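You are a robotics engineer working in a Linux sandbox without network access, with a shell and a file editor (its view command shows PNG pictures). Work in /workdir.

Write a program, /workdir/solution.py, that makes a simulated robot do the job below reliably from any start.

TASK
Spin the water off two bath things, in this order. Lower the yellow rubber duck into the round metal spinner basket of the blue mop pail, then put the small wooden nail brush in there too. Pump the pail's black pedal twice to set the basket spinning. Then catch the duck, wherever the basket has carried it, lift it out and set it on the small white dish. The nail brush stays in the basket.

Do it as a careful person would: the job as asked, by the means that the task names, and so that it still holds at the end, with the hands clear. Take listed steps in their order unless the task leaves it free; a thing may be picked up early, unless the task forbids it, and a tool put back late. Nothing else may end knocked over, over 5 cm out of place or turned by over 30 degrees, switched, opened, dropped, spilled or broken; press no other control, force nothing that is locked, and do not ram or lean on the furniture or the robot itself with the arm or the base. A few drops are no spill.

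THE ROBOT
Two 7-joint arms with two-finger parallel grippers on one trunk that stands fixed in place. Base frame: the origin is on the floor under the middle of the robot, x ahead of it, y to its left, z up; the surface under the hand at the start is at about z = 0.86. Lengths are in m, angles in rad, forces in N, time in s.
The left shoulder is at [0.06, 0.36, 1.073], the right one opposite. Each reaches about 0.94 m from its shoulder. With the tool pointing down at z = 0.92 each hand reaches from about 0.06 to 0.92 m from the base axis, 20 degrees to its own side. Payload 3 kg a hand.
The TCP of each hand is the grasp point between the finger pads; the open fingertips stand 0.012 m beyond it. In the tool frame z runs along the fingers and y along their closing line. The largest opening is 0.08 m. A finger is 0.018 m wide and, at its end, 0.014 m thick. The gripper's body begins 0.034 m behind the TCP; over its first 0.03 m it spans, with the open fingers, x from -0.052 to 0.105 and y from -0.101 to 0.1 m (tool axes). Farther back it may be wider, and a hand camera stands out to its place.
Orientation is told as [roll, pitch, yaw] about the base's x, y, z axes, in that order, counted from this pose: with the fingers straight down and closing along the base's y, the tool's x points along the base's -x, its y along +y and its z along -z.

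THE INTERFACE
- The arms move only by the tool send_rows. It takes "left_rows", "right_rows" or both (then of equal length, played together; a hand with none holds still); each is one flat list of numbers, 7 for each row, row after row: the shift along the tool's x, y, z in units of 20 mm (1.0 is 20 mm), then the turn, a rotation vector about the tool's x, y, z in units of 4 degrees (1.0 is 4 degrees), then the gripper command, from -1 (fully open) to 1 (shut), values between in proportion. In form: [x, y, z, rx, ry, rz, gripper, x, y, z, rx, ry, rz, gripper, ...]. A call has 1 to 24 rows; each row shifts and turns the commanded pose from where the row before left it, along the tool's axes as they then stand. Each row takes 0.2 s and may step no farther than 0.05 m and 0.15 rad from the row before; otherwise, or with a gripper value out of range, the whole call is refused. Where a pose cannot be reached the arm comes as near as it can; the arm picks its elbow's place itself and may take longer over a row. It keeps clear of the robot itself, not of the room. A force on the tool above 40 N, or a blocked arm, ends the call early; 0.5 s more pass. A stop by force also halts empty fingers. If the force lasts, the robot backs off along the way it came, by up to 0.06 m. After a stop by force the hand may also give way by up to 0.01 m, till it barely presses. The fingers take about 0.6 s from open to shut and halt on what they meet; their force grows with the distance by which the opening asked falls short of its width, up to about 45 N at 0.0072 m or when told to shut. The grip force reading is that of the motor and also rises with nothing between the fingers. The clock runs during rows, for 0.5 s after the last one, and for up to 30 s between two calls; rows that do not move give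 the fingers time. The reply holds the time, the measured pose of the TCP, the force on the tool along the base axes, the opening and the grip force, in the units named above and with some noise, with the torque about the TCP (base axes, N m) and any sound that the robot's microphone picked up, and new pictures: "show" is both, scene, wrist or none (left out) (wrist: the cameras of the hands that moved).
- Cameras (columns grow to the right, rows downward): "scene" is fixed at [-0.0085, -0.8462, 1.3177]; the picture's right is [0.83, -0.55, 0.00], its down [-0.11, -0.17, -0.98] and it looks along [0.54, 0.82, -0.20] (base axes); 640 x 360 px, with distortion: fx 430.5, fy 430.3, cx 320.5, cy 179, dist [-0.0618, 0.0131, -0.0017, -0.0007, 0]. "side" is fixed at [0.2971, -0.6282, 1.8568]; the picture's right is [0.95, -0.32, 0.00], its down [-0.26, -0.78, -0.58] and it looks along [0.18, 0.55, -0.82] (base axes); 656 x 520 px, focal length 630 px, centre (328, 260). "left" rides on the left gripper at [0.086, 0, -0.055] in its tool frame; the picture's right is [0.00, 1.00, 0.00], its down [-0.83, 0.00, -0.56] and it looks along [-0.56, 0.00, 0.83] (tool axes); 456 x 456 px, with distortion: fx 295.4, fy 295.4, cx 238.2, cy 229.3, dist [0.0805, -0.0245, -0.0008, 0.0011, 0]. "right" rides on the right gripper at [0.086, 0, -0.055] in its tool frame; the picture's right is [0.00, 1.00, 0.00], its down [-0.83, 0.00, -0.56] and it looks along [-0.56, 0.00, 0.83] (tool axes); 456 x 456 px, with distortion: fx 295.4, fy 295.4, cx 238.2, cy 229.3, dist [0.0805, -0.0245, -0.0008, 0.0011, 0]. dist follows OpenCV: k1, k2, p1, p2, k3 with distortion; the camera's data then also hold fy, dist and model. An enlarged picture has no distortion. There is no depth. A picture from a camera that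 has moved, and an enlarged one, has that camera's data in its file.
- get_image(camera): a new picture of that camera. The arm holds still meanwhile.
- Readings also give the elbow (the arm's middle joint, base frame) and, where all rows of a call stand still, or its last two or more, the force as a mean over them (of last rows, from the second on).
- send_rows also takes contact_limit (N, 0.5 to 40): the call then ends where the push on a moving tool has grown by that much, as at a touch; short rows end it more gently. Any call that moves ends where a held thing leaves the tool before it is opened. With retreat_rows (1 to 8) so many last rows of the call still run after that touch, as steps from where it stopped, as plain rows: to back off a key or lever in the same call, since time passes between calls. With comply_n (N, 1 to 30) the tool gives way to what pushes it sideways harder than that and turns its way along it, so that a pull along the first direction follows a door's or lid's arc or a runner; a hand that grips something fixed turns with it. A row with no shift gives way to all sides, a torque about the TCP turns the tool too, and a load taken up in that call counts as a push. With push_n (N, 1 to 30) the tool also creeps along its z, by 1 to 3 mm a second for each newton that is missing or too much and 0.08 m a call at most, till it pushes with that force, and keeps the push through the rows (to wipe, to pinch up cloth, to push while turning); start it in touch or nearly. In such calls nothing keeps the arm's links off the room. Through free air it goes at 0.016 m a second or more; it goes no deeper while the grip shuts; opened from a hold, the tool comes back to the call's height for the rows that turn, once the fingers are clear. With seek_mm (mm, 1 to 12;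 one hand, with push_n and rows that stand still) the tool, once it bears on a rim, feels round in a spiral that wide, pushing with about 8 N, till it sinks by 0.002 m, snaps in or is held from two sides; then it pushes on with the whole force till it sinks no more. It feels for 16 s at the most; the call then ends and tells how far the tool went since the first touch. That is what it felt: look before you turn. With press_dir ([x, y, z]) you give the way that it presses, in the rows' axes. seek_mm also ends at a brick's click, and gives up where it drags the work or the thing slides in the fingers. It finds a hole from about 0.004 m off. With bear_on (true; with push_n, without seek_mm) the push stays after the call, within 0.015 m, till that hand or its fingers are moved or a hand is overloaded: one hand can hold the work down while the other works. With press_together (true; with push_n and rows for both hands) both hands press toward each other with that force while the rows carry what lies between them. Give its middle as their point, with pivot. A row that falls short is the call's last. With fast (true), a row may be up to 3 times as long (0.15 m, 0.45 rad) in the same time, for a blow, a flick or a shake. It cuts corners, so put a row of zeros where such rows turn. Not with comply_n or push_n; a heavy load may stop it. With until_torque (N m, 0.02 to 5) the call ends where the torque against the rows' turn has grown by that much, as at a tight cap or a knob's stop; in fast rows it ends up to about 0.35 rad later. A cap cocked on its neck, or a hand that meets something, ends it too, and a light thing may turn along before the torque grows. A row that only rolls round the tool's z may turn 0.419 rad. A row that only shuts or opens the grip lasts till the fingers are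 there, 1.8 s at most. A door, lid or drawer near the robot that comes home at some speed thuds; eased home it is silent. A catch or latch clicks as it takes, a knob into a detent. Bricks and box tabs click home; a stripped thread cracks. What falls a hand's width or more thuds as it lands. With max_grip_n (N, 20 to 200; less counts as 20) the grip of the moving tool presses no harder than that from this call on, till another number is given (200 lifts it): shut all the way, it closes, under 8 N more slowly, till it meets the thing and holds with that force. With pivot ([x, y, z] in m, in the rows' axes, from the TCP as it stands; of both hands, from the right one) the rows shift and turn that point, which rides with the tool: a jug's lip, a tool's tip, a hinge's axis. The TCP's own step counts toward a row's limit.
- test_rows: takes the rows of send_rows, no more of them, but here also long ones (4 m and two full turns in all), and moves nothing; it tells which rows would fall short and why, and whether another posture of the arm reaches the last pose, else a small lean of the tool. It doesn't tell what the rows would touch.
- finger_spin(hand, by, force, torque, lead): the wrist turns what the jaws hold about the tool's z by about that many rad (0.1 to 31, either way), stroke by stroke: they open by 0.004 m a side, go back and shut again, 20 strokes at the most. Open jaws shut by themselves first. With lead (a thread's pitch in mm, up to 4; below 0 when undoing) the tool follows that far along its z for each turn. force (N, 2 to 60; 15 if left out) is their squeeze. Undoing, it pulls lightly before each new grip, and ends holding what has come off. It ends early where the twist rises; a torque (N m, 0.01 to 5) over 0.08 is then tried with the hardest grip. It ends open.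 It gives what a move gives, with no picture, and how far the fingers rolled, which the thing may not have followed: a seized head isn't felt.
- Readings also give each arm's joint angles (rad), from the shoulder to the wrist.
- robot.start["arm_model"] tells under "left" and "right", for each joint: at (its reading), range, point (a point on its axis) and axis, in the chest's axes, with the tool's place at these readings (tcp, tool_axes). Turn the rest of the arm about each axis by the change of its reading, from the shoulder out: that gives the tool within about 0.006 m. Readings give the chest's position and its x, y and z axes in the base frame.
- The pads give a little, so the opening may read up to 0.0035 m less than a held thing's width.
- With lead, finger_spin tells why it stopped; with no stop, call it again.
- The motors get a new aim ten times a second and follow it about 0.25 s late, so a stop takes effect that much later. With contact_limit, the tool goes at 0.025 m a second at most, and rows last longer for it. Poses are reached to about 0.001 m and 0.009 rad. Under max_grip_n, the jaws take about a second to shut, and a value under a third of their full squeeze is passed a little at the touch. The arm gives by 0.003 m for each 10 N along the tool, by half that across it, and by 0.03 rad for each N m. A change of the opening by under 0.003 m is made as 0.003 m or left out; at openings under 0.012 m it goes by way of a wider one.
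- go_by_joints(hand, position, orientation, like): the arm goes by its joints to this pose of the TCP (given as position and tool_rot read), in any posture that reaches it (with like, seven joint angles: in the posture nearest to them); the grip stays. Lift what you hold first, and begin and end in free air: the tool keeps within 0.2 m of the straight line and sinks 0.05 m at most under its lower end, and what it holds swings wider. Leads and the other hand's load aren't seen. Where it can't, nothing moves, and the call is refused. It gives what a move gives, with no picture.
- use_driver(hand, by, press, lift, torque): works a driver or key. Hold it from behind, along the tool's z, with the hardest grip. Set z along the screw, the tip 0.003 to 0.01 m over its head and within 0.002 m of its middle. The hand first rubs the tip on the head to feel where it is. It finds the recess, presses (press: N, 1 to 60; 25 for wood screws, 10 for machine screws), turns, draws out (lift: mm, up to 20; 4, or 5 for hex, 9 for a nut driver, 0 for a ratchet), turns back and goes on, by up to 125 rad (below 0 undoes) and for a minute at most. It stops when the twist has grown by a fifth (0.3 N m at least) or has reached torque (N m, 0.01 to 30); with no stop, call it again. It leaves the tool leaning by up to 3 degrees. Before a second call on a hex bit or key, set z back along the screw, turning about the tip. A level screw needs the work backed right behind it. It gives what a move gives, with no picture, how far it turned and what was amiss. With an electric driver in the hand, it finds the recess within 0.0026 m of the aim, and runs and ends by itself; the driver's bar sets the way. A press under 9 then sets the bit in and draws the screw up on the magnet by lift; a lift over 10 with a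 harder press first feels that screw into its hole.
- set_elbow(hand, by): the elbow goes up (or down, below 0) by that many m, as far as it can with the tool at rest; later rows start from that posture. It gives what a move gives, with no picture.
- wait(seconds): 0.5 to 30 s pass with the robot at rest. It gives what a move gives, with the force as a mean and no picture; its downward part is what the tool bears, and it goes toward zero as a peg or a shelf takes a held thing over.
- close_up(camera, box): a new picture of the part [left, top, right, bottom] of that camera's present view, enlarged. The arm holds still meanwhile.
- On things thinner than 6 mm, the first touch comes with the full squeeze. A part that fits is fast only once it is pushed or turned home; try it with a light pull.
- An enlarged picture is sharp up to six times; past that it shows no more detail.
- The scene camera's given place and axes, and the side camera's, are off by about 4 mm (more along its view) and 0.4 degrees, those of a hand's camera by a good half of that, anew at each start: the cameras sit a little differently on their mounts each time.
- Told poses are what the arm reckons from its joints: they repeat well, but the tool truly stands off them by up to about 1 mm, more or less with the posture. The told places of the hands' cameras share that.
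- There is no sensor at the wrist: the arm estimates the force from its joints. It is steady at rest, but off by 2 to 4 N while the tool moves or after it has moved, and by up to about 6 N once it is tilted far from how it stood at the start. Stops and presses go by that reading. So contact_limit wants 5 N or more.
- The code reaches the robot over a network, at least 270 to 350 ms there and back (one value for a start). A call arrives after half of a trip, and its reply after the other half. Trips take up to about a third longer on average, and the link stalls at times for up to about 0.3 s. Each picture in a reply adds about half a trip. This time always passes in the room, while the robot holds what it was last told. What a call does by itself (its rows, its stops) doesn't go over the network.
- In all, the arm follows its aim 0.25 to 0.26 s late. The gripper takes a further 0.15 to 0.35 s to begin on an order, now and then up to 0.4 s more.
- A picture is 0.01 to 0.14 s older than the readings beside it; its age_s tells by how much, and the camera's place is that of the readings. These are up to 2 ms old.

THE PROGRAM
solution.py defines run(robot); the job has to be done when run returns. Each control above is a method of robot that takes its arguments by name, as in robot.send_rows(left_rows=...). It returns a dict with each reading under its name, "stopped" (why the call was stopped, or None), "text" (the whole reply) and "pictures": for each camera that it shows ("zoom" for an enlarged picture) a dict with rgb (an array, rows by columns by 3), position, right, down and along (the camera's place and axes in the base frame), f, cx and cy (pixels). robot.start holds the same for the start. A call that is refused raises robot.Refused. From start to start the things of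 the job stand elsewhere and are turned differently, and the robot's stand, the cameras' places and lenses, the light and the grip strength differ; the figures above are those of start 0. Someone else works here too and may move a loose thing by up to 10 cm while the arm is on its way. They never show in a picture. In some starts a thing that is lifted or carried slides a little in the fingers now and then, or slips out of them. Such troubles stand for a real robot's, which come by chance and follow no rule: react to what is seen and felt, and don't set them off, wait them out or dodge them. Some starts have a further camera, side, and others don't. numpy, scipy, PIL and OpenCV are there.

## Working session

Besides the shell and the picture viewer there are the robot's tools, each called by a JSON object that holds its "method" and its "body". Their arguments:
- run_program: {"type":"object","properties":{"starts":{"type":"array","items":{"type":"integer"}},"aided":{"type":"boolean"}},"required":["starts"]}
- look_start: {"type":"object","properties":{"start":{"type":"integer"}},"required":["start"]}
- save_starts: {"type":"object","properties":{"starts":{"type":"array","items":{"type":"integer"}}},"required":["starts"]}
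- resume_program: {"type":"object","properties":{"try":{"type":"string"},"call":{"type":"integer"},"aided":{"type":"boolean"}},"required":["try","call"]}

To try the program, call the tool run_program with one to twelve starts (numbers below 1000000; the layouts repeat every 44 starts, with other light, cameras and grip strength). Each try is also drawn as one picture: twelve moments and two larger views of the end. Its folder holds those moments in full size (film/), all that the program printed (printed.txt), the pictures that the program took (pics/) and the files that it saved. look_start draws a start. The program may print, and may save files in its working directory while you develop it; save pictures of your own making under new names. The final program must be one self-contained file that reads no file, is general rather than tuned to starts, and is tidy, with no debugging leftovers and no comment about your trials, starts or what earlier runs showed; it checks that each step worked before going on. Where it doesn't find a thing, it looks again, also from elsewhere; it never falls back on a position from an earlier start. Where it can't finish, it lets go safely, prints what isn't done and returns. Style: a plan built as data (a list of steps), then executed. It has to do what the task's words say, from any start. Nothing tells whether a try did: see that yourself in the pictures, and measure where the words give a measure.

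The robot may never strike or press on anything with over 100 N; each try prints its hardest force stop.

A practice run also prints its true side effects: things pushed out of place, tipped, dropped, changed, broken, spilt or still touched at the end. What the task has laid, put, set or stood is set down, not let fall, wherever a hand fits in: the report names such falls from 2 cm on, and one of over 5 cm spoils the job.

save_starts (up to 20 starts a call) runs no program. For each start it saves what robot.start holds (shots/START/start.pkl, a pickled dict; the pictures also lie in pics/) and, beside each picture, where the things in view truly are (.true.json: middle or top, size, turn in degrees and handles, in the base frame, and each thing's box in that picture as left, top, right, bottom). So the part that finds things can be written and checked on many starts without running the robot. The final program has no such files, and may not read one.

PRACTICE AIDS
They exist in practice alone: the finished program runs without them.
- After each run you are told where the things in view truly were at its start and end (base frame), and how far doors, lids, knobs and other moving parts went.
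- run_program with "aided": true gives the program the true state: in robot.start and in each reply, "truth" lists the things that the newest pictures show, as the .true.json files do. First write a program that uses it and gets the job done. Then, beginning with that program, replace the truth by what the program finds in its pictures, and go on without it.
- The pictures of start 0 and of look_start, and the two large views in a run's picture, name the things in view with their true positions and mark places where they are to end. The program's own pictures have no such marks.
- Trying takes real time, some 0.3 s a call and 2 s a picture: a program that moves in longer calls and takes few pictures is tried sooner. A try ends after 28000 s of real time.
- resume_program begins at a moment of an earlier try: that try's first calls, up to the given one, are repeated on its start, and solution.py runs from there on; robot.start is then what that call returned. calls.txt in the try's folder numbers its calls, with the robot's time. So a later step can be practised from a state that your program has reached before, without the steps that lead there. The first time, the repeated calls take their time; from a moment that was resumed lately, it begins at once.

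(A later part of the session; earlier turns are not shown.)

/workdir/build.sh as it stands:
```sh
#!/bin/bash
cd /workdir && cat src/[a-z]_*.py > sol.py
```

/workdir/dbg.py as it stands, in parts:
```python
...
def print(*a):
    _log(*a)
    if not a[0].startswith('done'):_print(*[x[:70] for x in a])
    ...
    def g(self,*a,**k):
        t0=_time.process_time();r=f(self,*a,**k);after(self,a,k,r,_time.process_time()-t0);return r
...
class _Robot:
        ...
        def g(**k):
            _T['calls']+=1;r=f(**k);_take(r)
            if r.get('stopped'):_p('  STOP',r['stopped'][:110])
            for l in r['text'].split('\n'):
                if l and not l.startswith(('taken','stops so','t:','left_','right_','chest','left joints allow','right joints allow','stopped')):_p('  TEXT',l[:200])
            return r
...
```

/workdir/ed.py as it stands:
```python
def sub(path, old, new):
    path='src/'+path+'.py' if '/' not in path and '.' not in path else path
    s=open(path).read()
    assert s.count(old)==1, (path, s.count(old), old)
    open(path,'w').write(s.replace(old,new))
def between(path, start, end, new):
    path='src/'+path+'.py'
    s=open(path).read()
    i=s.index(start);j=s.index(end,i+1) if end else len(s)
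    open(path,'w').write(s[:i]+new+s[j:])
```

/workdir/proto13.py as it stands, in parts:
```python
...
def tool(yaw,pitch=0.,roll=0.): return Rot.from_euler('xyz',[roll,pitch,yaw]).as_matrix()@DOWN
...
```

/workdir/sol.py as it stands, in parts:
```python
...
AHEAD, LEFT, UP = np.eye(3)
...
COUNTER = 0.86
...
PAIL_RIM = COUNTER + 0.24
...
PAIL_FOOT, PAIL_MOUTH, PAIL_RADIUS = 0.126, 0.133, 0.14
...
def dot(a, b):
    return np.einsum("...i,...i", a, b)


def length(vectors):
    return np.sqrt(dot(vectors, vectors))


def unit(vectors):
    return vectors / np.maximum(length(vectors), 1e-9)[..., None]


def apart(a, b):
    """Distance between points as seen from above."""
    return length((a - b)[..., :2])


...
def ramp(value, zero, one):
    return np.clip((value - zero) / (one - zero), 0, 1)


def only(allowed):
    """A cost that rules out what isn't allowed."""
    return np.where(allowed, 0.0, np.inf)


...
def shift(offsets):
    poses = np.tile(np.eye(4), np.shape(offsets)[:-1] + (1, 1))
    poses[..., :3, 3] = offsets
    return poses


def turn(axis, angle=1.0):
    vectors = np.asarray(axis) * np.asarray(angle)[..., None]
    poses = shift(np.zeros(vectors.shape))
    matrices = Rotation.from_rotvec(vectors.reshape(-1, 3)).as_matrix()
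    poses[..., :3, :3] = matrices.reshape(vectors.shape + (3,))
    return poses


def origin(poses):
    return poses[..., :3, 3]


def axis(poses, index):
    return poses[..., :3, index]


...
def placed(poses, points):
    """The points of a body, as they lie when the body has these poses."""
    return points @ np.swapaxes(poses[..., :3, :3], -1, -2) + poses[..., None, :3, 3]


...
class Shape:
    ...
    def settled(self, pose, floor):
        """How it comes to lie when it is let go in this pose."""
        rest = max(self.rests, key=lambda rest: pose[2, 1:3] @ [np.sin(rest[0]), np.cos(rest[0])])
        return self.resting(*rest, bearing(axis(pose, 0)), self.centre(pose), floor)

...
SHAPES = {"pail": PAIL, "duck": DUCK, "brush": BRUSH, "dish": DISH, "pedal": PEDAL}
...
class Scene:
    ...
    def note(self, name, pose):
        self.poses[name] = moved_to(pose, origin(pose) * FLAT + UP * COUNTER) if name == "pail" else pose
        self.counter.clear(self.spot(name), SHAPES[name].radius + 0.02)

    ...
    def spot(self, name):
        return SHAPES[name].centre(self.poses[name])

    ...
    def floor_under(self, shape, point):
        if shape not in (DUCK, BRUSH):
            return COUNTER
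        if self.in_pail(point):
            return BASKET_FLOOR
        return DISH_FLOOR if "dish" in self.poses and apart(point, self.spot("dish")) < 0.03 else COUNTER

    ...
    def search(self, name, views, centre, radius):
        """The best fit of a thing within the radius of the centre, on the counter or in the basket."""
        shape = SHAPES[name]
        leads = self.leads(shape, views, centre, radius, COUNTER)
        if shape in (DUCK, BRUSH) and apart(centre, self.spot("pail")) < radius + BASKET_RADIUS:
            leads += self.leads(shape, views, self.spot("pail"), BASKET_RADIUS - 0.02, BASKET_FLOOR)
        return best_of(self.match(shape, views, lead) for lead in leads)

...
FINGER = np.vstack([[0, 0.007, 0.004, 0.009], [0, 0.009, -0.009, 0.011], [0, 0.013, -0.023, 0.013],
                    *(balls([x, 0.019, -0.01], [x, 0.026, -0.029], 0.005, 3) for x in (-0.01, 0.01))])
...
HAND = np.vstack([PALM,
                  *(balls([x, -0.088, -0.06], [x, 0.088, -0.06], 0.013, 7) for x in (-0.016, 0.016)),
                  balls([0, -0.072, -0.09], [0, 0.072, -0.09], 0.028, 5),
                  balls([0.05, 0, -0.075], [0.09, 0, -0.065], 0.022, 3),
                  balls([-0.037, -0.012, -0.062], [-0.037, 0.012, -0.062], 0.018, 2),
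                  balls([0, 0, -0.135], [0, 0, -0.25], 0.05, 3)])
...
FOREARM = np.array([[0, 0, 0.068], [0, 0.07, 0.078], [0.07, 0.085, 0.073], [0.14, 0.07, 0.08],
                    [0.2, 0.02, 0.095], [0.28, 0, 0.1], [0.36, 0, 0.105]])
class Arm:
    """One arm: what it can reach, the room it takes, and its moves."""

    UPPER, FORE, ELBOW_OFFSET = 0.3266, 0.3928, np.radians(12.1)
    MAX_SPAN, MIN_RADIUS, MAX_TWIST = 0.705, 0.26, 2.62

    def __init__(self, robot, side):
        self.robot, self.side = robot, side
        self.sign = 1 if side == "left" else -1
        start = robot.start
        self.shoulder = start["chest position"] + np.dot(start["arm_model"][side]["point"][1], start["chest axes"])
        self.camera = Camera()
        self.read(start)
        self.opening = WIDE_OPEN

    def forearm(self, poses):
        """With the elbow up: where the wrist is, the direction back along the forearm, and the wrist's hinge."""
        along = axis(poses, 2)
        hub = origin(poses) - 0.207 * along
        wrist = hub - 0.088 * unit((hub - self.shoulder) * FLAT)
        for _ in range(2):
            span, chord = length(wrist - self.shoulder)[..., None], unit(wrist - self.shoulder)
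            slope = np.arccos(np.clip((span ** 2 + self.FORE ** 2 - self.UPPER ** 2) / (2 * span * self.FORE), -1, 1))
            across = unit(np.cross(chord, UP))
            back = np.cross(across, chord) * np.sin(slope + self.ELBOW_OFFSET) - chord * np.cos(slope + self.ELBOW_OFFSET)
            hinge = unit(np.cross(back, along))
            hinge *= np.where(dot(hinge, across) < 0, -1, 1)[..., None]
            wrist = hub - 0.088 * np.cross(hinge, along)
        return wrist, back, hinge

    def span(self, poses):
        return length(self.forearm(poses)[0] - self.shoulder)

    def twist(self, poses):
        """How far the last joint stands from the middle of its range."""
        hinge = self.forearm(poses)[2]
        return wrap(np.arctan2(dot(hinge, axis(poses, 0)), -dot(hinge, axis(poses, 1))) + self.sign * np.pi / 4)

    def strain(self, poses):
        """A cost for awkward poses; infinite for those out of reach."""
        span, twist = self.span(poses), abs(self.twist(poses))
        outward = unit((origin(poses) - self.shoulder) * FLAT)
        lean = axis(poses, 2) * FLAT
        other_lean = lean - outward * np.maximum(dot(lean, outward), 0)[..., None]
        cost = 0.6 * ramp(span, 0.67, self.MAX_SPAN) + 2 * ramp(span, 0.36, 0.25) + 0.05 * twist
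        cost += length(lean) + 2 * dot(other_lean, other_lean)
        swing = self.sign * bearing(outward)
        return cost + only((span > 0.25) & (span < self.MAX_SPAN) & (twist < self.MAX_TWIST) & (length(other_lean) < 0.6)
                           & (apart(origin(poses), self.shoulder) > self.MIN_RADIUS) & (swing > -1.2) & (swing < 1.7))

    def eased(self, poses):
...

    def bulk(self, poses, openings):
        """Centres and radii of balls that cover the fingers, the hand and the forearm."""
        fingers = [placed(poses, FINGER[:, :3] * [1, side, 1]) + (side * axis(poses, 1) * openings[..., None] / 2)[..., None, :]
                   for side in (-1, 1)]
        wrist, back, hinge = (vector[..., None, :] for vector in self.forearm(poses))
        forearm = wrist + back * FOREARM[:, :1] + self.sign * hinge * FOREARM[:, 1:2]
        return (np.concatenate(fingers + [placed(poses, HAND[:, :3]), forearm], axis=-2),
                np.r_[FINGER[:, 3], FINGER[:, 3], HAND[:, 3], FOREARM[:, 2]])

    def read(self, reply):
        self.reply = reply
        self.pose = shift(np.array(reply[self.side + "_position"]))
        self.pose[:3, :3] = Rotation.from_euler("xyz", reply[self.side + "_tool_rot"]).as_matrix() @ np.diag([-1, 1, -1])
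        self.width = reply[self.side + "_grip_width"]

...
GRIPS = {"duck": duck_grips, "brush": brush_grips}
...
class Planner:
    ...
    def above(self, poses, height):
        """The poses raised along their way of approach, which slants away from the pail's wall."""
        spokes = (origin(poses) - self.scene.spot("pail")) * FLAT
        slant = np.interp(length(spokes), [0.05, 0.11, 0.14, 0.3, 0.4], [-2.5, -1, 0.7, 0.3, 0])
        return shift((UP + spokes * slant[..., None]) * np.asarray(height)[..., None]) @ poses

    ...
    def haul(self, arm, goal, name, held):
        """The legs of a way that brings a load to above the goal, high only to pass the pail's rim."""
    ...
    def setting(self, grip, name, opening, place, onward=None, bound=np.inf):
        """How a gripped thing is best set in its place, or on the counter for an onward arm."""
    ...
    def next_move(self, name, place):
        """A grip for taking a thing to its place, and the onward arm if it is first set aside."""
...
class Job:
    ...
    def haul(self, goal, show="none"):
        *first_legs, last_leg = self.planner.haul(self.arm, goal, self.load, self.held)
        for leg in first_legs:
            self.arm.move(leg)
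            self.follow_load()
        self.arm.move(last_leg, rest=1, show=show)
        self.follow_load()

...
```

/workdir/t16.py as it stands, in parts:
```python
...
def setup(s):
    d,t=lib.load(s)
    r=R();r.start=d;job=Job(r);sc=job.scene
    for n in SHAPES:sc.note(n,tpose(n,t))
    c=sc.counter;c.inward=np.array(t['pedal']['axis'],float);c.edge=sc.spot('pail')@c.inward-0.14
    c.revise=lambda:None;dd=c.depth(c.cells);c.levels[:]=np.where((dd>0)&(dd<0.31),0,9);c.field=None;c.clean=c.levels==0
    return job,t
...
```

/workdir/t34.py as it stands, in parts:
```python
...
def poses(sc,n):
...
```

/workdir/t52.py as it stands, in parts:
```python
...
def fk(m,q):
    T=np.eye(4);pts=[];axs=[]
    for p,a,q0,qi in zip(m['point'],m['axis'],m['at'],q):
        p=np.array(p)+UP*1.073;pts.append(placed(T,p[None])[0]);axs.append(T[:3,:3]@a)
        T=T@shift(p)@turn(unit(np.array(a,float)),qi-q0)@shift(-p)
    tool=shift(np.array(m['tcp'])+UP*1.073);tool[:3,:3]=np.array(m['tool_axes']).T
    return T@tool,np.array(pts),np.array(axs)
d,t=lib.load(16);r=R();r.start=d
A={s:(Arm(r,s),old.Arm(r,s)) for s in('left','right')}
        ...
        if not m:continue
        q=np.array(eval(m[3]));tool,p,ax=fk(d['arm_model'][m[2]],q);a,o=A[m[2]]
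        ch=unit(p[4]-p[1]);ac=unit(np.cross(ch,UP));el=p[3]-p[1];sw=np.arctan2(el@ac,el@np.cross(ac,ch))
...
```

```bash
cd /workdir && grep -h "MOVE" runs/028_start35/log.txt | head -2 | cut -c1-200; grep -A4 "leant" runs/028_start35/log.txt | cut -c1-250|head; grep "NOTE pail" runs/028_start35/log.txt runs/026_start29/log.txt | head -20 | cut -c1-120 | sed -n '1p;$p'
cat > t55.py <<'E'
import sys
from t16 import *
def q6(a,t):return np.arccos(np.clip(-dot(a.forearm(t)[1],axis(t,2)),-1,1))
def gap(job,a,t):
    c,r=a.bulk(t,np.array(0.05));c=c[-7:];r=FOREARM[:,2];pail=job.scene.spot('pail')
    spoke,h=apart(c,pail),c[...,2];share=ramp(h,COUNTER,PAIL_RIM-0.0035)
    return (np.hypot(spoke-np.interp(share,[0,1],[PAIL_FOOT,PAIL_RADIUS])+0.0035,np.maximum(h-PAIL_RIM+0.0035,0))-0.0035-r).min()
def carry(job,name,place):
    sc,pl=job.scene,job.planner;out=''
    for i in range(4):
        try:g,aside=pl.next_move(name,place)
        except Setback as e:return out+f' FAIL'
        st=pl.setting(g,name,0.054,place,aside);a=g.arm
        a.pose=pl.above(g.tool,0.025);a.width=0.04;legs=np.array(sum([list(l) for l in pl.haul(a,st.tool,name,g.held)],[]))
        w=min(legs,key=lambda t:gap(job,a,t))
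        out+=' [%s%.1f '%('A' if aside else '',g.cost+st.cost)+' '.join('%.1f/%.0f'%(q6(a,t),1000*gap(job,a,t)) for t in(g.tool,w,st.tool))+']'
        sc.note(name,SHAPES[name].settled(st.thing,sc.floor_under(SHAPES[name],origin(st.thing))))
        if aside:pl.relays.append((name,place))
        else:return out
    return out+' LOOP'
for s in [int(x) for x in sys.argv[1:]]:
    job,t=setup(s);sc=job.scene
    o='%2d d'%s+carry(job,'duck','pail')+' b'+carry(job,'brush','pail')
    c=shift(sc.spot('pail'));rot=c@turn(UP,s*1.7)@np.linalg.inv(c)
    for n in GRIPS:sc.poses[n]=rot@sc.poses[n]
    print(o+' o'+carry(job,'duck','dish'),flush=True)
E
./build.sh; (OMP_NUM_THREADS=1 python3 t55.py $(seq 0 2 43) > /tmp/a.txt &  OMP_NUM_THREADS=1 python3 t55.py $(seq 1 2 43) > /tmp/b.txt; wait); cat /tmp/a.txt /tmp/b.txt | sort -n > t55_base.txt; cat t55_base.txt
```

```text
  58.4 #13 MOVE ('duck', 'pail') left c1.3 (0.562 0.047 0.917) head -68 lean 0.47 span 0.42 tw 0.1 op 0.071 aside right held [ 0.037 -0.01   0.044] 8.2s
 140.2 #34 MOVE ('duck', 'pail') left c0.2 (0.542 0.126 0.917) head 150 lean 0.00 span 0.45 tw -2.4 op 0.071 aside None held [-0.016 -0.004  0.057] 0.6s
 108.4 #22   TEXT the left forearm leant on something, up to 27 N
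 108.4 #22  lower to 0.000 left 0.0023
 108.4 #22  track 0.44 duck (0.553 0.060 0.860) yaw -54 up 1.00 ERR 0.7 -0.4 -0.5 yaw -0 tilt 0
 112.5 #23  fingers (0.0,) 0.0414 19.7
 114.5 #24  in hand 0.38 duck (0.553 0.063 0.883) yaw -54 up 1.00 ERR 0.3 -0.3 1.7 yaw -0 tilt 1 held [ 0.0402 -0.01    0.0442]
runs/028_start35/log.txt:  11.9 #3 NOTE pail (0.477 -0.151 0.860) yaw -0 up 1.00 ERR -3.1 -0.6 score 0.67 edge 0 0.167
runs/026_start29/log.txt: 318.8 #85 NOTE pail (0.623 0.410 0.861) yaw -0 up 1.00 ERR -0.4 -0.4 score 0.49 edge 45 0.157
 0 d [1.4 0.7/75 0.8/45 1.3/64] b [3.3 1.0/50 1.3/29 1.0/67] o [0.3 1.3/64 0.9/37 0.7/306]
 1 d [0.8 0.6/152 0.9/35 1.2/65] b [3.3 0.2/273 0.4/66 1.3/70] o [0.8 1.1/55 0.8/48 0.5/325]
 2 d [0.8 0.7/39 0.8/32 1.1/65] b [3.8 1.1/50 1.1/33 1.0/74] o [1.3 1.1/67 0.8/25 0.6/177]
 3 d [3.8 0.9/86 1.2/24 1.0/46] b [4.2 0.7/147 1.2/27 1.2/72] o [A1.8 1.2/65 1.1/17 1.2/45] [0.0 0.9/71 1.0/89 0.9/261]
 4 d [4.6 1.1/23 1.5/32 1.3/66] b [4.4 0.9/33 0.8/14 0.9/52] o [0.4 1.3/64 1.0/14 0.9/231]
 5 d [2.9 0.1/66 0.4/42 0.8/22] b [4.2 0.9/187 1.1/28 0.9/47] o [3.4 1.2/37 1.3/42 0.7/289]
 6 d [1.1 0.9/40 1.3/33 1.2/64] b [5.4 0.9/24 0.9/35 1.2/74] o [2.4 1.0/48 0.8/20 0.8/178]
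 7 d [1.8 0.3/32 0.4/52 1.0/64] b [3.6 0.8/29 0.9/17 0.6/28] o [0.4 1.1/64 0.8/35 0.6/287]
 8 d [A0.5 1.1/145 1.1/155 0.9/188] [1.8 0.9/172 1.1/19 1.1/53] b [A2.1 0.7/157 0.9/88 0.8/77] [3.2 0.7/48 0.9/21 1.3/71] o [2.6 1.1/52 0.7/49 0.7/284]
 9 d [4.3 1.1/23 1.1/27 1.2/59] b [A1.7 0.9/215 1.0/74 0.9/63] [2.2 0.7/42 0.8/14 1.2/71] o [A2.1 1.2/74 1.0/20 1.0/41] [0.2 0.9/68 1.0/85 0.9/325]
10 d [1.0 0.7/86 0.8/45 1.3/64] b [5.4 0.2/19 0.3/30 1.3/76] o [1.1 1.2/64 0.9/37 0.6/312]
11 d [1.7 0.8/71 1.1/20 1.1/53] b [6.8 1.0/14 1.0/21 1.3/75] o [1.6 1.1/53 1.1/22 1.1/276]
12 d [1.8 0.7/25 1.0/16 1.0/52] b [3.7 0.8/150 0.8/17 1.1/66] o [0.6 1.3/65 1.0/14 0.8/187]
13 d [A1.9 0.3/44 0.4/35 0.1/257] [1.1 0.7/231 0.8/14 1.2/66] b [3.3 0.7/25 1.1/13 1.1/64] o [1.5 1.3/65 0.8/33 0.9/119]
14 d [2.1 0.3/25 0.4/47 1.0/64] b [3.8 0.3/18 0.5/12 1.0/66] o [1.7 0.9/65 0.9/28 0.9/106]
15 d [1.8 0.9/105 1.1/19 1.1/53] b [7.9 1.3/12 1.3/40 1.0/31] o [1.6 1.2/51 1.1/22 0.6/238]
16 d [1.3 1.0/51 1.0/26 0.9/70] b [4.1 1.1/38 1.2/39 1.0/68] o [1.6 1.0/68 0.8/33 0.6/223]
17 d [3.8 0.2/29 0.5/12 1.1/71] b [3.9 0.9/106 0.8/13 1.0/64] o [0.8 1.0/68 0.8/19 0.6/205]
18 d [2.8 0.9/47 0.8/41 1.1/66] b [4.1 1.1/39 1.2/27 0.9/68] o [0.5 1.0/65 0.8/14 1.0/135]
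19 d [A1.2 0.9/19 0.9/47 0.6/76] [1.0 0.9/23 1.0/48 1.0/64] b [5.5 0.7/258 1.0/25 1.1/31] o [1.2 1.4/65 1.0/40 0.9/98]
20 d [2.1 0.5/14 0.6/30 1.2/67] b [4.2 0.8/56 1.1/23 1.2/64] o [0.6 1.3/68 1.0/14 0.8/317]
21 d [1.1 1.2/42 0.9/17 0.9/65] b [3.5 0.9/24 1.1/16 0.6/41] o [1.1 1.0/71 0.8/33 0.6/236]
22 d [3.6 0.3/16 0.4/37 1.1/93] b [4.0 0.5/104 1.3/24 1.0/69] o [0.4 1.1/64 0.8/35 0.6/219]
23 d [A1.6 0.6/47 0.6/49 0.3/223] [3.7 0.9/237 1.1/27 1.2/53] b [8.8 0.3/111 0.6/59 1.1/29] o [5.3 1.2/47 0.8/41 0.5/193]
24 d [1.5 0.7/104 0.9/34 1.3/64] b [3.8 0.4/49 0.5/58 1.5/95] o [1.6 1.3/61 0.7/57 0.8/306]
25 d [3.4 1.1/39 1.0/37 1.1/73] b [4.2 0.5/30 0.8/17 1.0/68] o [0.5 1.0/64 1.0/69 1.0/133]
26 d [3.0 1.0/49 0.9/31 1.4/67] b [4.3 0.4/80 0.6/24 1.4/68] o [0.7 1.2/64 1.0/14 0.9/253]
27 d [2.4 0.9/92 0.7/75 1.5/95] b [4.3 0.9/76 1.3/25 0.9/70] o [0.6 1.1/65 0.8/35 0.6/309]
28 d [1.1 1.0/145 0.9/28 0.9/64] b [4.1 0.2/137 0.5/54 1.3/70] o [0.5 1.3/70 0.9/37 0.7/272]
29 d [4.4 0.6/4 0.7/30 1.1/65] b [3.9 0.9/192 0.7/34 1.1/81] o [0.7 1.0/70 0.8/15 0.7/308]
30 d [1.5 0.8/169 1.0/29 1.4/65] b [3.0 0.7/24 0.9/23 1.1/71] o [1.8 1.3/52 1.1/21 1.0/280]
31 d [A0.8 0.7/23 0.7/34 0.5/95] [1.7 0.7/81 1.1/19 1.1/53] b [3.2 0.7/46 1.0/32 1.3/71] o [2.1 1.0/33 0.6/50 0.4/295]
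32 d [1.7 1.0/23 1.0/29 1.4/65] b [4.3 1.3/32 1.2/31 0.8/53] o [2.5 1.1/18 1.2/55 0.4/260]
33 d [1.0 0.7/29 0.8/33 1.1/66] b [3.7 1.0/68 1.0/32 1.0/72] o [0.4 1.1/65 0.8/35 0.6/167]
34 d [2.5 0.9/24 1.3/26 1.0/70] b [5.9 0.8/101 1.0/15 1.0/5] o [1.7 1.3/51 1.1/22 0.8/330]
35 d [A3.3 0.3/28 0.4/27 0.3/135] [0.8 0.9/42 0.9/22 0.9/64] b [3.5 0.3/16 0.5/11 0.9/70] o [1.3 1.0/72 0.9/14 1.2/76]
36 d [1.1 0.6/198 0.9/35 1.3/65] b [4.1 0.2/79 0.4/78 1.1/64] o [0.5 1.0/65 1.1/69 1.0/62]
37 d [0.9 0.9/52 1.0/22 1.0/65] b [4.8 1.6/18 1.7/32 1.0/75] o [0.4 1.1/65 0.8/25 0.6/181]
38 d [2.6 0.3/72 0.4/54 1.0/64] b [3.1 0.3/29 0.7/20 1.0/65] o [1.1 1.2/75 0.8/35 0.6/292]
39 d [A1.5 0.5/43 0.5/39 0.1/228] [1.5 0.8/182 1.1/20 1.4/65] b [5.4 0.5/119 0.8/31 1.0/36] o [2.4 1.1/25 1.0/54 0.5/310]
40 d [2.8 1.0/15 1.1/47 0.9/73] b [3.7 0.8/35 0.8/21 0.9/67] o [0.8 1.0/64 0.8/37 0.9/174]
41 d [1.0 0.9/59 1.0/15 1.3/65] b [3.5 0.6/119 0.8/28 1.2/78] o [0.7 1.3/65 1.0/18 0.9/191]
42 d [3.6 1.1/43 1.2/26 1.0/46] b [A1.7 0.7/215 0.9/72 0.9/60] [4.2 0.7/30 0.8/14 1.2/72] o [2.7 0.9/14 0.4/63 0.3/247]
43 d [1.9 1.1/132 1.1/20 1.1/53] b [3.3 0.5/51 0.9/26 1.3/71] o [2.5 1.1/16 1.1/56 0.3/289]
```

```bash
cd /workdir && grep -n "^PITCHES" src_033/f_planner.py; for r in runs/02[6-9]* runs/03[0-3]*; do grep "swivel" $r/log.txt | awk -v r=$r '{print r,$0}'; done | cut -c6-170 > /tmp/sw.txt; wc -l /tmp/sw.txt; cat > t56.py <<'E'
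from t52 import *
for l in open('/tmp/sw.txt'):
    m=re.search(r'swivel (\S+) (left|right).*\[((?:[-\d.]+, ){6}[-\d.]+)\]',l)
    q=np.array(eval(m[3]));tool,p,ax=fk(d['arm_model'][m[2]],q);a=A[m[2]][0]
    if origin(tool)[2]<1.15:print(l[:28],m[1],m[2],'z %.2f lean %.2f tw %.1f span %.2f q5 %.2f q6 %.2f werr %.3f'%(origin(tool)[2],np.arccos(min(1,-tool[2,2])),a.twist(tool),a.span(tool),q[4],q[5],length(a.forearm(tool)[0]-p[4])))
E
python3 t56.py | head -70
```

```text
4:PITCHES = np.arange(-4, 7) * 0.15
180 /tmp/sw.txt
026_start13  297.9 #81   swi -49 left z 1.11 lean 0.00 tw -2.4 span 0.59 q5 -0.74 q6 1.44 werr 0.039
026_start13  301.9 #82   swi -48 left z 1.03 lean 0.00 tw -2.4 span 0.56 q5 -0.80 q6 1.30 werr 0.042
026_start13  303.2 #83   swi -48 left z 1.03 lean 0.01 tw -2.4 span 0.57 q5 -0.80 q6 1.32 werr 0.042
026_start13  308.8 #85   swi -48 left z 1.06 lean 0.00 tw -2.4 span 0.58 q5 -0.78 q6 1.36 werr 0.041
026_start13  314.1 #86   swi -47 left z 0.98 lean 0.00 tw -2.4 span 0.51 q5 -0.87 q6 1.16 werr 0.048
026_start40  200.1 #54   swi -21 right z 0.92 lean 0.47 tw 1.5 span 0.47 q5 0.64 q6 1.26 werr 0.020
026_start40  203.5 #56   swi -21 right z 0.92 lean 0.47 tw 1.5 span 0.47 q5 0.64 q6 1.27 werr 0.020
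026_start8  432.6 #120   swi 18 left z 0.97 lean 0.00 tw -1.8 span 0.66 q5 0.30 q6 1.18 werr 0.013
026_start8  434.4 #121   swi 18 left z 0.97 lean 0.01 tw -1.8 span 0.66 q5 0.30 q6 1.19 werr 0.013
026_start9   88.9 #19   swiv -19 left z 0.92 lean 0.00 tw 0.8 span 0.66 q5 -0.32 q6 1.11 werr 0.013
026_start9   94.9 #21   swiv -19 left z 0.94 lean 0.01 tw 0.8 span 0.67 q5 -0.31 q6 1.15 werr 0.013
026_start9  102.2 #23   swiv -35 left z 0.96 lean 0.15 tw -2.2 span 0.59 q5 -0.73 q6 0.96 werr 0.034
026_start9  117.2 #27   swiv -26 left z 1.06 lean 0.15 tw -2.2 span 0.71 q5 -0.42 q6 1.33 werr 0.011
026_start9  119.2 #28   swiv -25 left z 1.04 lean 0.15 tw -2.2 span 0.70 q5 -0.42 q6 1.26 werr 0.012
026_start9  123.2 #30   swiv -28 left z 1.08 lean 0.15 tw -2.2 span 0.71 q5 -0.42 q6 1.41 werr 0.010
026_start9  240.1 #61   swiv 21 right z 0.96 lean 0.30 tw -1.0 span 0.68 q5 -0.46 q6 0.90 werr 0.015
026_start9  244.2 #62   swiv 23 right z 0.89 lean 0.30 tw -1.0 span 0.67 q5 -0.51 q6 0.78 werr 0.018
026_start9  249.8 #64   swiv 22 right z 0.92 lean 0.30 tw -1.0 span 0.67 q5 -0.50 q6 0.82 werr 0.017
026_start9  251.7 #65   swiv 23 right z 0.94 lean 0.30 tw -1.0 span 0.70 q5 -0.46 q6 0.96 werr 0.012
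027_start0  550.5 #136   swi -20 left z 1.11 lean 0.11 tw -0.9 span 0.69 q5 -0.19 q6 1.50 werr 0.011
027_start0  812.2 #216   swi -36 left z 1.13 lean 0.18 tw -0.4 span 0.72 q5 -0.15 q6 1.80 werr 0.001
028_start19  167.4 #40   swi -19 left z 0.96 lean 0.15 tw -0.5 span 0.53 q5 -0.23 q6 0.83 werr 0.024
028_start19  171.5 #41   swi -23 left z 0.89 lean 0.15 tw -0.5 span 0.52 q5 -0.35 q6 0.69 werr 0.033
028_start19  177.3 #43   swi -22 left z 0.92 lean 0.15 tw -0.5 span 0.52 q5 -0.32 q6 0.73 werr 0.030
028_start23  144.7 #38   swi -21 left z 0.96 lean 0.01 tw -2.2 span 0.68 q5 -0.35 q6 1.22 werr 0.013
028_start23  345.7 #90   swi -19 right z 1.05 lean 0.34 tw -0.2 span 0.59 q5 0.47 q6 0.78 werr 0.021
028_start23  349.4 #91   swi -21 right z 0.99 lean 0.34 tw -0.2 span 0.57 q5 0.55 q6 0.68 werr 0.026
028_start23  351.2 #92   swi -21 right z 0.93 lean 0.34 tw -0.2 span 0.57 q5 0.63 q6 0.56 werr 0.029
028_start23  352.2 #93   swi -21 right z 0.93 lean 0.34 tw -0.1 span 0.57 q5 0.64 q6 0.56 werr 0.029
028_start23  354.0 #94   swi -21 right z 0.98 lean 0.32 tw -0.2 span 0.58 q5 0.54 q6 0.68 werr 0.026
028_start23  355.9 #95   swi -21 right z 0.93 lean 0.35 tw -0.1 span 0.57 q5 0.63 q6 0.57 werr 0.028
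028_start23  357.0 #96   swi -21 right z 0.93 lean 0.34 tw -0.1 span 0.57 q5 0.63 q6 0.56 werr 0.029
028_start23  358.6 #97   swi -21 right z 0.98 lean 0.32 tw -0.2 span 0.58 q5 0.54 q6 0.68 werr 0.027
028_start25  316.4 #88   swi 23 right z 0.97 lean 0.33 tw 0.9 span 0.66 q5 -0.67 q6 1.33 werr 0.013
028_start25  318.2 #89   swi 22 right z 0.97 lean 0.33 tw 0.9 span 0.65 q5 -0.67 q6 1.32 werr 0.013
028_start3  138.4 #30   swiv -30 left z 0.96 lean 0.14 tw -2.2 span 0.61 q5 -0.61 q6 0.96 werr 0.027
028_start3  245.2 #58   swiv -22 left z 1.06 lean 0.18 tw -2.2 span 0.70 q5 -0.35 q6 1.25 werr 0.010
028_start3  247.3 #59   swiv -22 left z 1.04 lean 0.14 tw -2.2 span 0.71 q5 -0.36 q6 1.30 werr 0.010
028_start3  251.6 #61   swiv -37 left z 1.08 lean 0.15 tw -2.2 span 0.72 q5 -0.36 q6 1.48 werr 0.006
028_start35  389.3 #102   sw 19 right z 0.97 lean 0.15 tw -2.7 span 0.59 q5 -0.49 q6 1.10 werr 0.016
028_start35  392.9 #103   sw 39 right z 0.97 lean 0.14 tw -1.1 span 0.67 q5 -0.73 q6 1.15 werr 0.024
028_start35  394.7 #104   sw 39 right z 0.97 lean 0.15 tw -1.1 span 0.67 q5 -0.72 q6 1.15 werr 0.024
028_start9  127.2 #29   swiv -21 left z 0.96 lean 0.15 tw -1.9 span 0.61 q5 -0.49 q6 0.92 werr 0.020
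028_start9  141.6 #33   swiv -24 left z 1.06 lean 0.17 tw -1.9 span 0.71 q5 -0.43 q6 1.32 werr 0.010
028_start9  143.7 #34   swiv -24 left z 1.04 lean 0.15 tw -1.9 span 0.70 q5 -0.43 q6 1.29 werr 0.011
028_start9  148.4 #36   swiv -27 left z 1.08 lean 0.15 tw -1.9 span 0.71 q5 -0.42 q6 1.42 werr 0.008
029_start46  184.3 #43   swi 18 right z 0.96 lean 0.30 tw -0.5 span 0.61 q5 -0.35 q6 1.37 werr 0.015
029_start46  188.3 #44   swi 19 right z 0.89 lean 0.30 tw -0.5 span 0.59 q5 -0.40 q6 1.23 werr 0.016
029_start46  194.4 #46   swi 19 right z 0.92 lean 0.31 tw -0.5 span 0.60 q5 -0.38 q6 1.28 werr 0.016
029_start46  197.9 #47   swi 33 right z 0.94 lean 0.15 tw 0.9 span 0.65 q5 -0.43 q6 1.11 werr 0.027
029_start46  314.6 #82   swi 38 right z 0.97 lean 0.15 tw 0.4 span 0.63 q5 -0.54 q6 1.07 werr 0.032
029_start46  317.4 #83   swi 34 right z 0.97 lean 0.15 tw -0.8 span 0.71 q5 -0.54 q6 1.22 werr 0.015
029_start46  319.4 #84   swi 31 right z 0.97 lean 0.30 tw -0.7 span 0.67 q5 -0.57 q6 0.90 werr 0.022
029_start48  365.2 #93   swi 18 left z 1.11 lean 0.00 tw -1.6 span 0.67 q5 0.27 q6 1.42 werr 0.011
029_start48  369.3 #94   swi 18 left z 1.04 lean 0.00 tw -1.6 span 0.65 q5 0.29 q6 1.24 werr 0.013
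029_start55  112.3 #27   swi -22 left z 1.06 lean 0.16 tw -2.3 span 0.69 q5 -0.37 q6 1.21 werr 0.013
029_start55  114.3 #28   swi -19 left z 1.04 lean 0.15 tw -2.3 span 0.68 q5 -0.34 q6 1.17 werr 0.012
029_start55  118.4 #30   swi -20 left z 1.07 lean 0.14 tw -2.3 span 0.69 q5 -0.33 q6 1.28 werr 0.011
030_start3  108.5 #22   swiv -39 left z 0.96 lean 0.30 tw -2.2 span 0.58 q5 -0.93 q6 0.84 werr 0.040
032_start59  129.5 #32   swi -18 left z 1.08 lean 0.15 tw -2.3 span 0.69 q5 -0.29 q6 1.27 werr 0.010
032_start59  193.2 #49   swi -24 left z 1.06 lean 0.31 tw -2.6 span 0.70 q5 -0.33 q6 1.12 werr 0.012
032_start59  195.2 #50   swi -24 left z 1.04 lean 0.30 tw -2.6 span 0.70 q5 -0.34 q6 1.09 werr 0.012
032_start59  199.3 #52   swi -26 left z 1.08 lean 0.30 tw -2.6 span 0.71 q5 -0.34 q6 1.19 werr 0.011
032_start59  318.8 #84   swi 36 left z 1.10 lean 0.42 tw -2.0 span 0.70 q5 0.77 q6 1.15 werr 0.016
032_start59  322.9 #85   swi 37 left z 1.03 lean 0.42 tw -2.1 span 0.69 q5 0.82 q6 1.02 werr 0.019
032_start59  329.1 #87   swi 36 left z 1.06 lean 0.42 tw -2.1 span 0.70 q5 0.80 q6 1.07 werr 0.018
032_start68  367.1 #90   swi -19 left z 0.97 lean 0.16 tw -2.2 span 0.37 q5 -0.32 q6 0.98 werr 0.025
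032_start74   94.0 #19   swi -25 left z 0.99 lean 0.00 tw -2.0 span 0.52 q5 -0.47 q6 1.00 werr 0.027
032_start74   98.0 #20   swi -28 left z 0.92 lean 0.00 tw -2.0 span 0.51 q5 -0.59 q6 0.88 werr 0.034
032_start74  104.2 #22   swi -27 left z 0.94 lean 0.00 tw -2.0 span 0.51 q5 -0.54 q6 0.92 werr 0.031Exception ignored on flushing sys.stdout:
BrokenPipeError: [Errno 32] Broken pipe
```

```bash
cd /workdir && cat > /tmp/e.py <<'E'
from ed import *
sub('e_arm','''    MAX_SPAN, MIN_RADIUS, MAX_TWIST = 0.705, 0.26, 2.62
''','''    MAX_SPAN, MIN_RADIUS, MAX_TWIST = 0.705, 0.26, 2.62
    SWAY = 0.3      # how far the elbow strays to either side of its highest place
''')
sub('e_arm','''    def forearm(self, poses):
        """With the elbow up: where the wrist is, the direction back along the forearm, and the wrist's hinge."""
''','''    def forearm(self, poses, sway=0.0):
        """Where the wrist is, the direction back along the forearm, and the wrist's hinge."""
''')
sub('e_arm','''            across = unit(np.cross(chord, UP))
''','''            level = unit(np.cross(chord, UP))
            across = level * np.cos(sway) + np.cross(chord, level) * np.sin(sway)
''')
between('e_arm','    def bulk(self','    def read(self','''    def bulk(self, poses, openings):
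        """Centres and radii of balls that cover the fingers, the hand and the forearm."""
        parts = [(placed(poses, HAND[:, :3]), HAND)]
        for side in (-1, 1):
            jaws = shift(side * axis(poses, 1) * openings[..., None] / 2) @ poses
            parts.append((placed(jaws, FINGER[:, :3] * [1, side, 1]), FINGER))
        for sway in (-self.SWAY, 0.0, self.SWAY):
            wrist, back, hinge = (vector[..., None, :] for vector in self.forearm(poses, sway))
            parts.append((wrist + back * FOREARM[:, :1] + self.sign * hinge * FOREARM[:, 1:2], FOREARM))
        return (np.concatenate([centres for centres, _ in parts], axis=-2),
                np.concatenate([part[:, -1] for _, part in parts]))

''')
sub('e_arm','''        return cost + only((span > 0.25) & (span < self.MAX_SPAN) & (twist < self.MAX_TWIST) & (length(other_lean) < 0.6)
                           & (apart(origin(poses), self.shoulder) > self.MIN_RADIUS) & (swing > -1.2) & (swing < 1.7))
''','''        cost += only((span > 0.25) & (span < self.MAX_SPAN) & (twist < self.MAX_TWIST))
        cost += only((length(lean) < 0.66) & (length(other_lean) < 0.6) & (swing > -1.2) & (swing < 1.7))
        return cost + only(apart(origin(poses), self.shoulder) > self.MIN_RADIUS)
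''')
sub('f_planner','PITCHES = np.arange(-4, 7) * 0.15','PITCHES = np.arange(-4, 5) * 0.15')
E
cat ed.py; python3 /tmp/e.py; ./build.sh; sed -i 's/c=c\[-7:\]/c=c[-14:-7]/' t55.py;  time (OMP_NUM_THREADS=1 python3 t55.py $(seq 0 2 43) > /tmp/a.txt &  OMP_NUM_THREADS=1 python3 t55.py $(seq 1 2 43) > /tmp/b.txt; wait); cat /tmp/a.txt /tmp/b.txt | sort -n > t55_new.txt; cat t55_new.txt
```

```text
def sub(path, old, new):
    path='src/'+path+'.py' if '/' not in path and '.' not in path else path
    s=open(path).read()
    assert s.count(old)==1, (path, s.count(old), old)
    open(path,'w').write(s.replace(old,new))
def between(path, start, end, new):
    path='src/'+path+'.py'
    s=open(path).read()
    i=s.index(start);j=s.index(end,i+1) if end else len(s)
    open(path,'w').write(s[:i]+new+s[j:])
 0 d [1.4 0.7/75 0.8/45 1.3/64] b [3.3 1.0/50 1.3/29 1.0/67] o [0.3 1.3/64 0.9/37 0.7/306]
 1 d [0.8 0.6/152 0.9/35 1.2/65] b [3.3 0.2/273 0.4/66 1.3/70] o [0.8 1.1/55 0.8/48 0.5/325]
 2 d [1.5 0.6/44 0.7/41 1.1/70] b [4.0 1.0/50 1.1/33 0.9/54] o [1.0 1.1/67 0.8/35 0.6/177]
 3 d [3.8 0.9/86 1.2/39 1.0/46] b [4.2 0.7/147 1.2/27 1.2/72] o [A1.8 1.2/65 1.1/25 1.2/45] [0.0 0.9/71 1.0/89 0.9/261]
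 4 d [4.7 1.1/23 1.5/32 1.3/66] b [4.4 0.2/141 0.4/59 1.2/67] o [0.4 1.3/64 0.9/31 0.9/231]
 5 d [3.3 0.3/85 0.4/47 0.8/22] b [4.4 0.9/187 1.1/28 0.9/47] o [3.5 1.2/28 1.3/50 0.7/286]
 6 d [1.1 0.9/40 1.3/33 1.2/64] b [5.6 0.9/24 0.9/35 1.2/74] o [2.4 1.0/48 0.8/27 0.8/178]
 7 d [2.7 1.0/25 1.1/49 1.1/59] b [3.7 1.1/43 1.3/24 0.9/63] o [0.5 1.1/64 0.8/35 0.6/287]
 8 d [A0.5 1.1/145 1.1/155 0.9/188] [1.8 0.9/172 1.0/35 1.1/53] b [A2.1 0.7/157 0.9/88 0.8/77] [3.2 0.7/48 0.9/31 1.3/71] o [2.6 1.1/52 0.7/49 0.7/284]
 9 d [4.6 0.6/56 0.6/53 0.9/23] b [6.9 1.1/215 1.1/35 1.0/46] o [A1.8 1.2/65 1.1/26 1.2/45] [0.1 0.9/71 1.0/89 0.9/325]
10 d [1.0 0.7/86 0.8/45 1.3/64] b [6.9 1.1/12 1.2/34 1.0/68] o [1.1 1.2/64 0.9/37 0.6/312]
11 d [1.7 0.8/71 1.1/35 1.1/53] b [7.1 1.1/19 1.0/26 1.4/77] o [1.6 1.1/53 1.2/26 1.1/276]
12 d [3.5 1.1/31 1.2/59 1.4/80] b [4.2 0.8/150 1.1/36 1.0/59] o [0.7 1.4/65 0.9/31 0.8/187]
13 d [A3.4 0.4/55 0.5/47 0.2/150] [1.1 0.7/46 0.8/41 1.2/66] b [3.7 0.2/136 0.4/39 1.1/65] o [1.5 1.3/65 0.8/33 0.9/119]
14 d [2.8 1.1/24 1.1/42 1.1/59] b [3.7 0.8/81 1.1/22 0.7/27] o [1.8 0.9/65 0.9/28 0.9/106]
15 d [1.8 0.9/105 1.1/34 1.1/53] b [8.5 1.1/22 1.2/48 1.1/38] o [1.6 1.2/51 1.2/26 0.6/238]
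16 d [1.3 1.0/51 1.0/26 0.9/70] b [4.1 1.1/38 1.2/39 1.0/68] o [1.6 1.0/68 0.8/43 0.6/223]
17 d [5.2 0.9/20 1.3/32 0.8/68] b [4.1 0.9/86 0.9/27 1.0/65] o [0.7 1.0/66 0.8/38 0.6/205]
18 d [2.8 0.9/47 0.8/41 1.1/66] b [3.7 0.9/36 1.0/29 0.7/28] o [0.5 1.0/65 0.9/26 1.0/135]
19 d [A1.8 0.5/48 0.5/63 0.4/103] [1.2 0.9/32 1.1/41 1.0/64] b [5.5 0.7/258 0.8/39 1.1/31] o [1.2 1.4/65 1.0/40 0.9/98]
20 d [2.7 0.6/26 0.6/51 1.1/65] b [3.9 0.8/56 1.1/23 1.2/63] o [0.7 1.3/67 0.9/34 0.8/318]
21 d [1.1 1.2/42 0.9/31 0.9/65] b [3.6 1.1/53 1.3/39 0.8/60] o [1.1 1.0/71 0.8/43 0.6/236]
22 d [3.7 1.2/26 1.2/44 1.2/90] b [3.0 0.5/104 1.3/24 1.0/67] o [0.5 1.1/64 0.8/35 0.6/219]
23 d [A1.6 0.6/47 0.6/49 0.3/223] [3.7 0.9/237 1.1/31 1.2/53] b [8.8 0.3/111 0.6/59 1.1/29] o [5.3 1.2/47 0.8/41 0.5/193]
24 d [1.5 0.7/104 0.9/50 1.3/64] b [4.3 1.0/28 1.1/39 1.0/67] o [1.6 1.3/61 0.7/57 0.8/306]
25 d [3.4 1.1/39 1.0/37 1.1/73] b [4.0 0.8/96 1.1/29 0.7/29] o [0.5 1.0/64 1.0/69 1.0/133]
26 d [3.0 1.0/49 0.9/31 1.4/67] b [4.3 0.4/80 0.6/40 1.4/68] o [0.7 1.2/64 0.9/34 0.9/253]
27 d [2.4 0.9/92 0.7/75 1.5/95] b [4.3 0.9/76 1.3/25 0.9/70] o [0.6 1.1/65 0.8/35 0.6/309]
28 d [1.1 1.0/145 0.9/28 0.9/64] b [4.1 0.2/137 0.5/54 1.3/70] o [0.5 1.3/70 0.9/37 0.7/272]
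29 d [A2.3 0.4/175 0.2/44 0.4/239] [1.4 0.6/44 0.8/37 1.0/64] b [3.5 0.9/192 0.7/34 1.0/65] o [1.1 1.0/67 0.7/34 0.7/308]
30 d [1.5 0.8/169 1.0/29 1.4/65] b [3.6 0.7/31 1.1/26 1.1/72] o [1.8 1.3/52 1.1/30 1.0/280]
31 d [A1.6 0.5/34 0.6/49 0.3/96] [1.7 0.7/81 1.0/35 1.1/53] b [3.2 0.7/46 1.0/32 1.3/71] o [2.1 1.0/33 0.6/50 0.4/295]
32 d [2.7 0.7/39 1.0/41 1.4/69] b [4.5 1.3/32 1.2/31 0.7/42] o [2.3 1.1/18 1.2/55 0.4/260]
33 d [1.9 0.4/68 0.5/49 1.0/65] b [3.7 0.9/63 1.0/32 0.8/51] o [0.4 1.1/64 0.8/35 0.6/167]
34 d [2.7 0.7/31 1.0/45 1.4/71] b [5.1 0.6/112 0.7/48 1.2/28] o [2.1 1.0/17 1.1/74 0.4/331]
35 d [A3.8 0.4/16 0.4/44 0.4/34] [1.0 0.6/86 0.8/43 1.1/65] b [3.5 0.7/90 0.7/47 0.8/50] o [1.2 1.0/75 1.0/62 1.2/76]
36 d [1.1 0.6/198 0.9/35 1.3/65] b [4.1 0.2/79 0.4/78 1.1/64] o [0.5 1.0/65 1.1/69 1.0/62]
37 d [0.9 0.9/52 1.0/22 1.0/65] b [5.4 1.5/18 1.7/23 1.0/70] o [0.4 1.1/65 0.8/35 0.6/181]
38 d [2.6 0.3/72 0.4/54 1.0/64] b [3.5 1.3/73 1.3/26 1.0/65] o [1.1 1.2/75 0.8/35 0.6/292]
39 d [A1.9 0.5/58 0.5/52 0.2/331] [1.5 0.8/179 1.0/29 1.4/65] b [5.4 0.5/119 0.7/47 1.0/36] o [2.4 1.1/25 1.0/54 0.5/310]
40 d [3.6 1.1/27 0.9/43 1.0/82] b [4.0 0.8/35 0.8/21 0.8/54] o [0.7 1.0/64 0.8/37 0.9/174]
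41 d [1.0 0.9/59 1.0/29 1.3/65] b [3.5 0.6/119 0.8/28 1.2/78] o [0.7 1.3/65 1.0/32 0.9/191]
42 d [3.6 1.1/43 1.1/41 1.0/46] b [A1.7 0.7/215 0.9/72 0.9/60] [4.5 0.7/36 1.1/28 1.2/72] o [2.6 0.9/14 0.4/63 0.3/247]
43 d [1.9 1.1/132 1.1/35 1.1/53] b [3.3 0.5/51 0.9/26 1.3/71] o [2.5 1.1/16 1.1/56 0.3/289]
real	6m38.992s
user	12m21.092s
sys	0m1.274s
```

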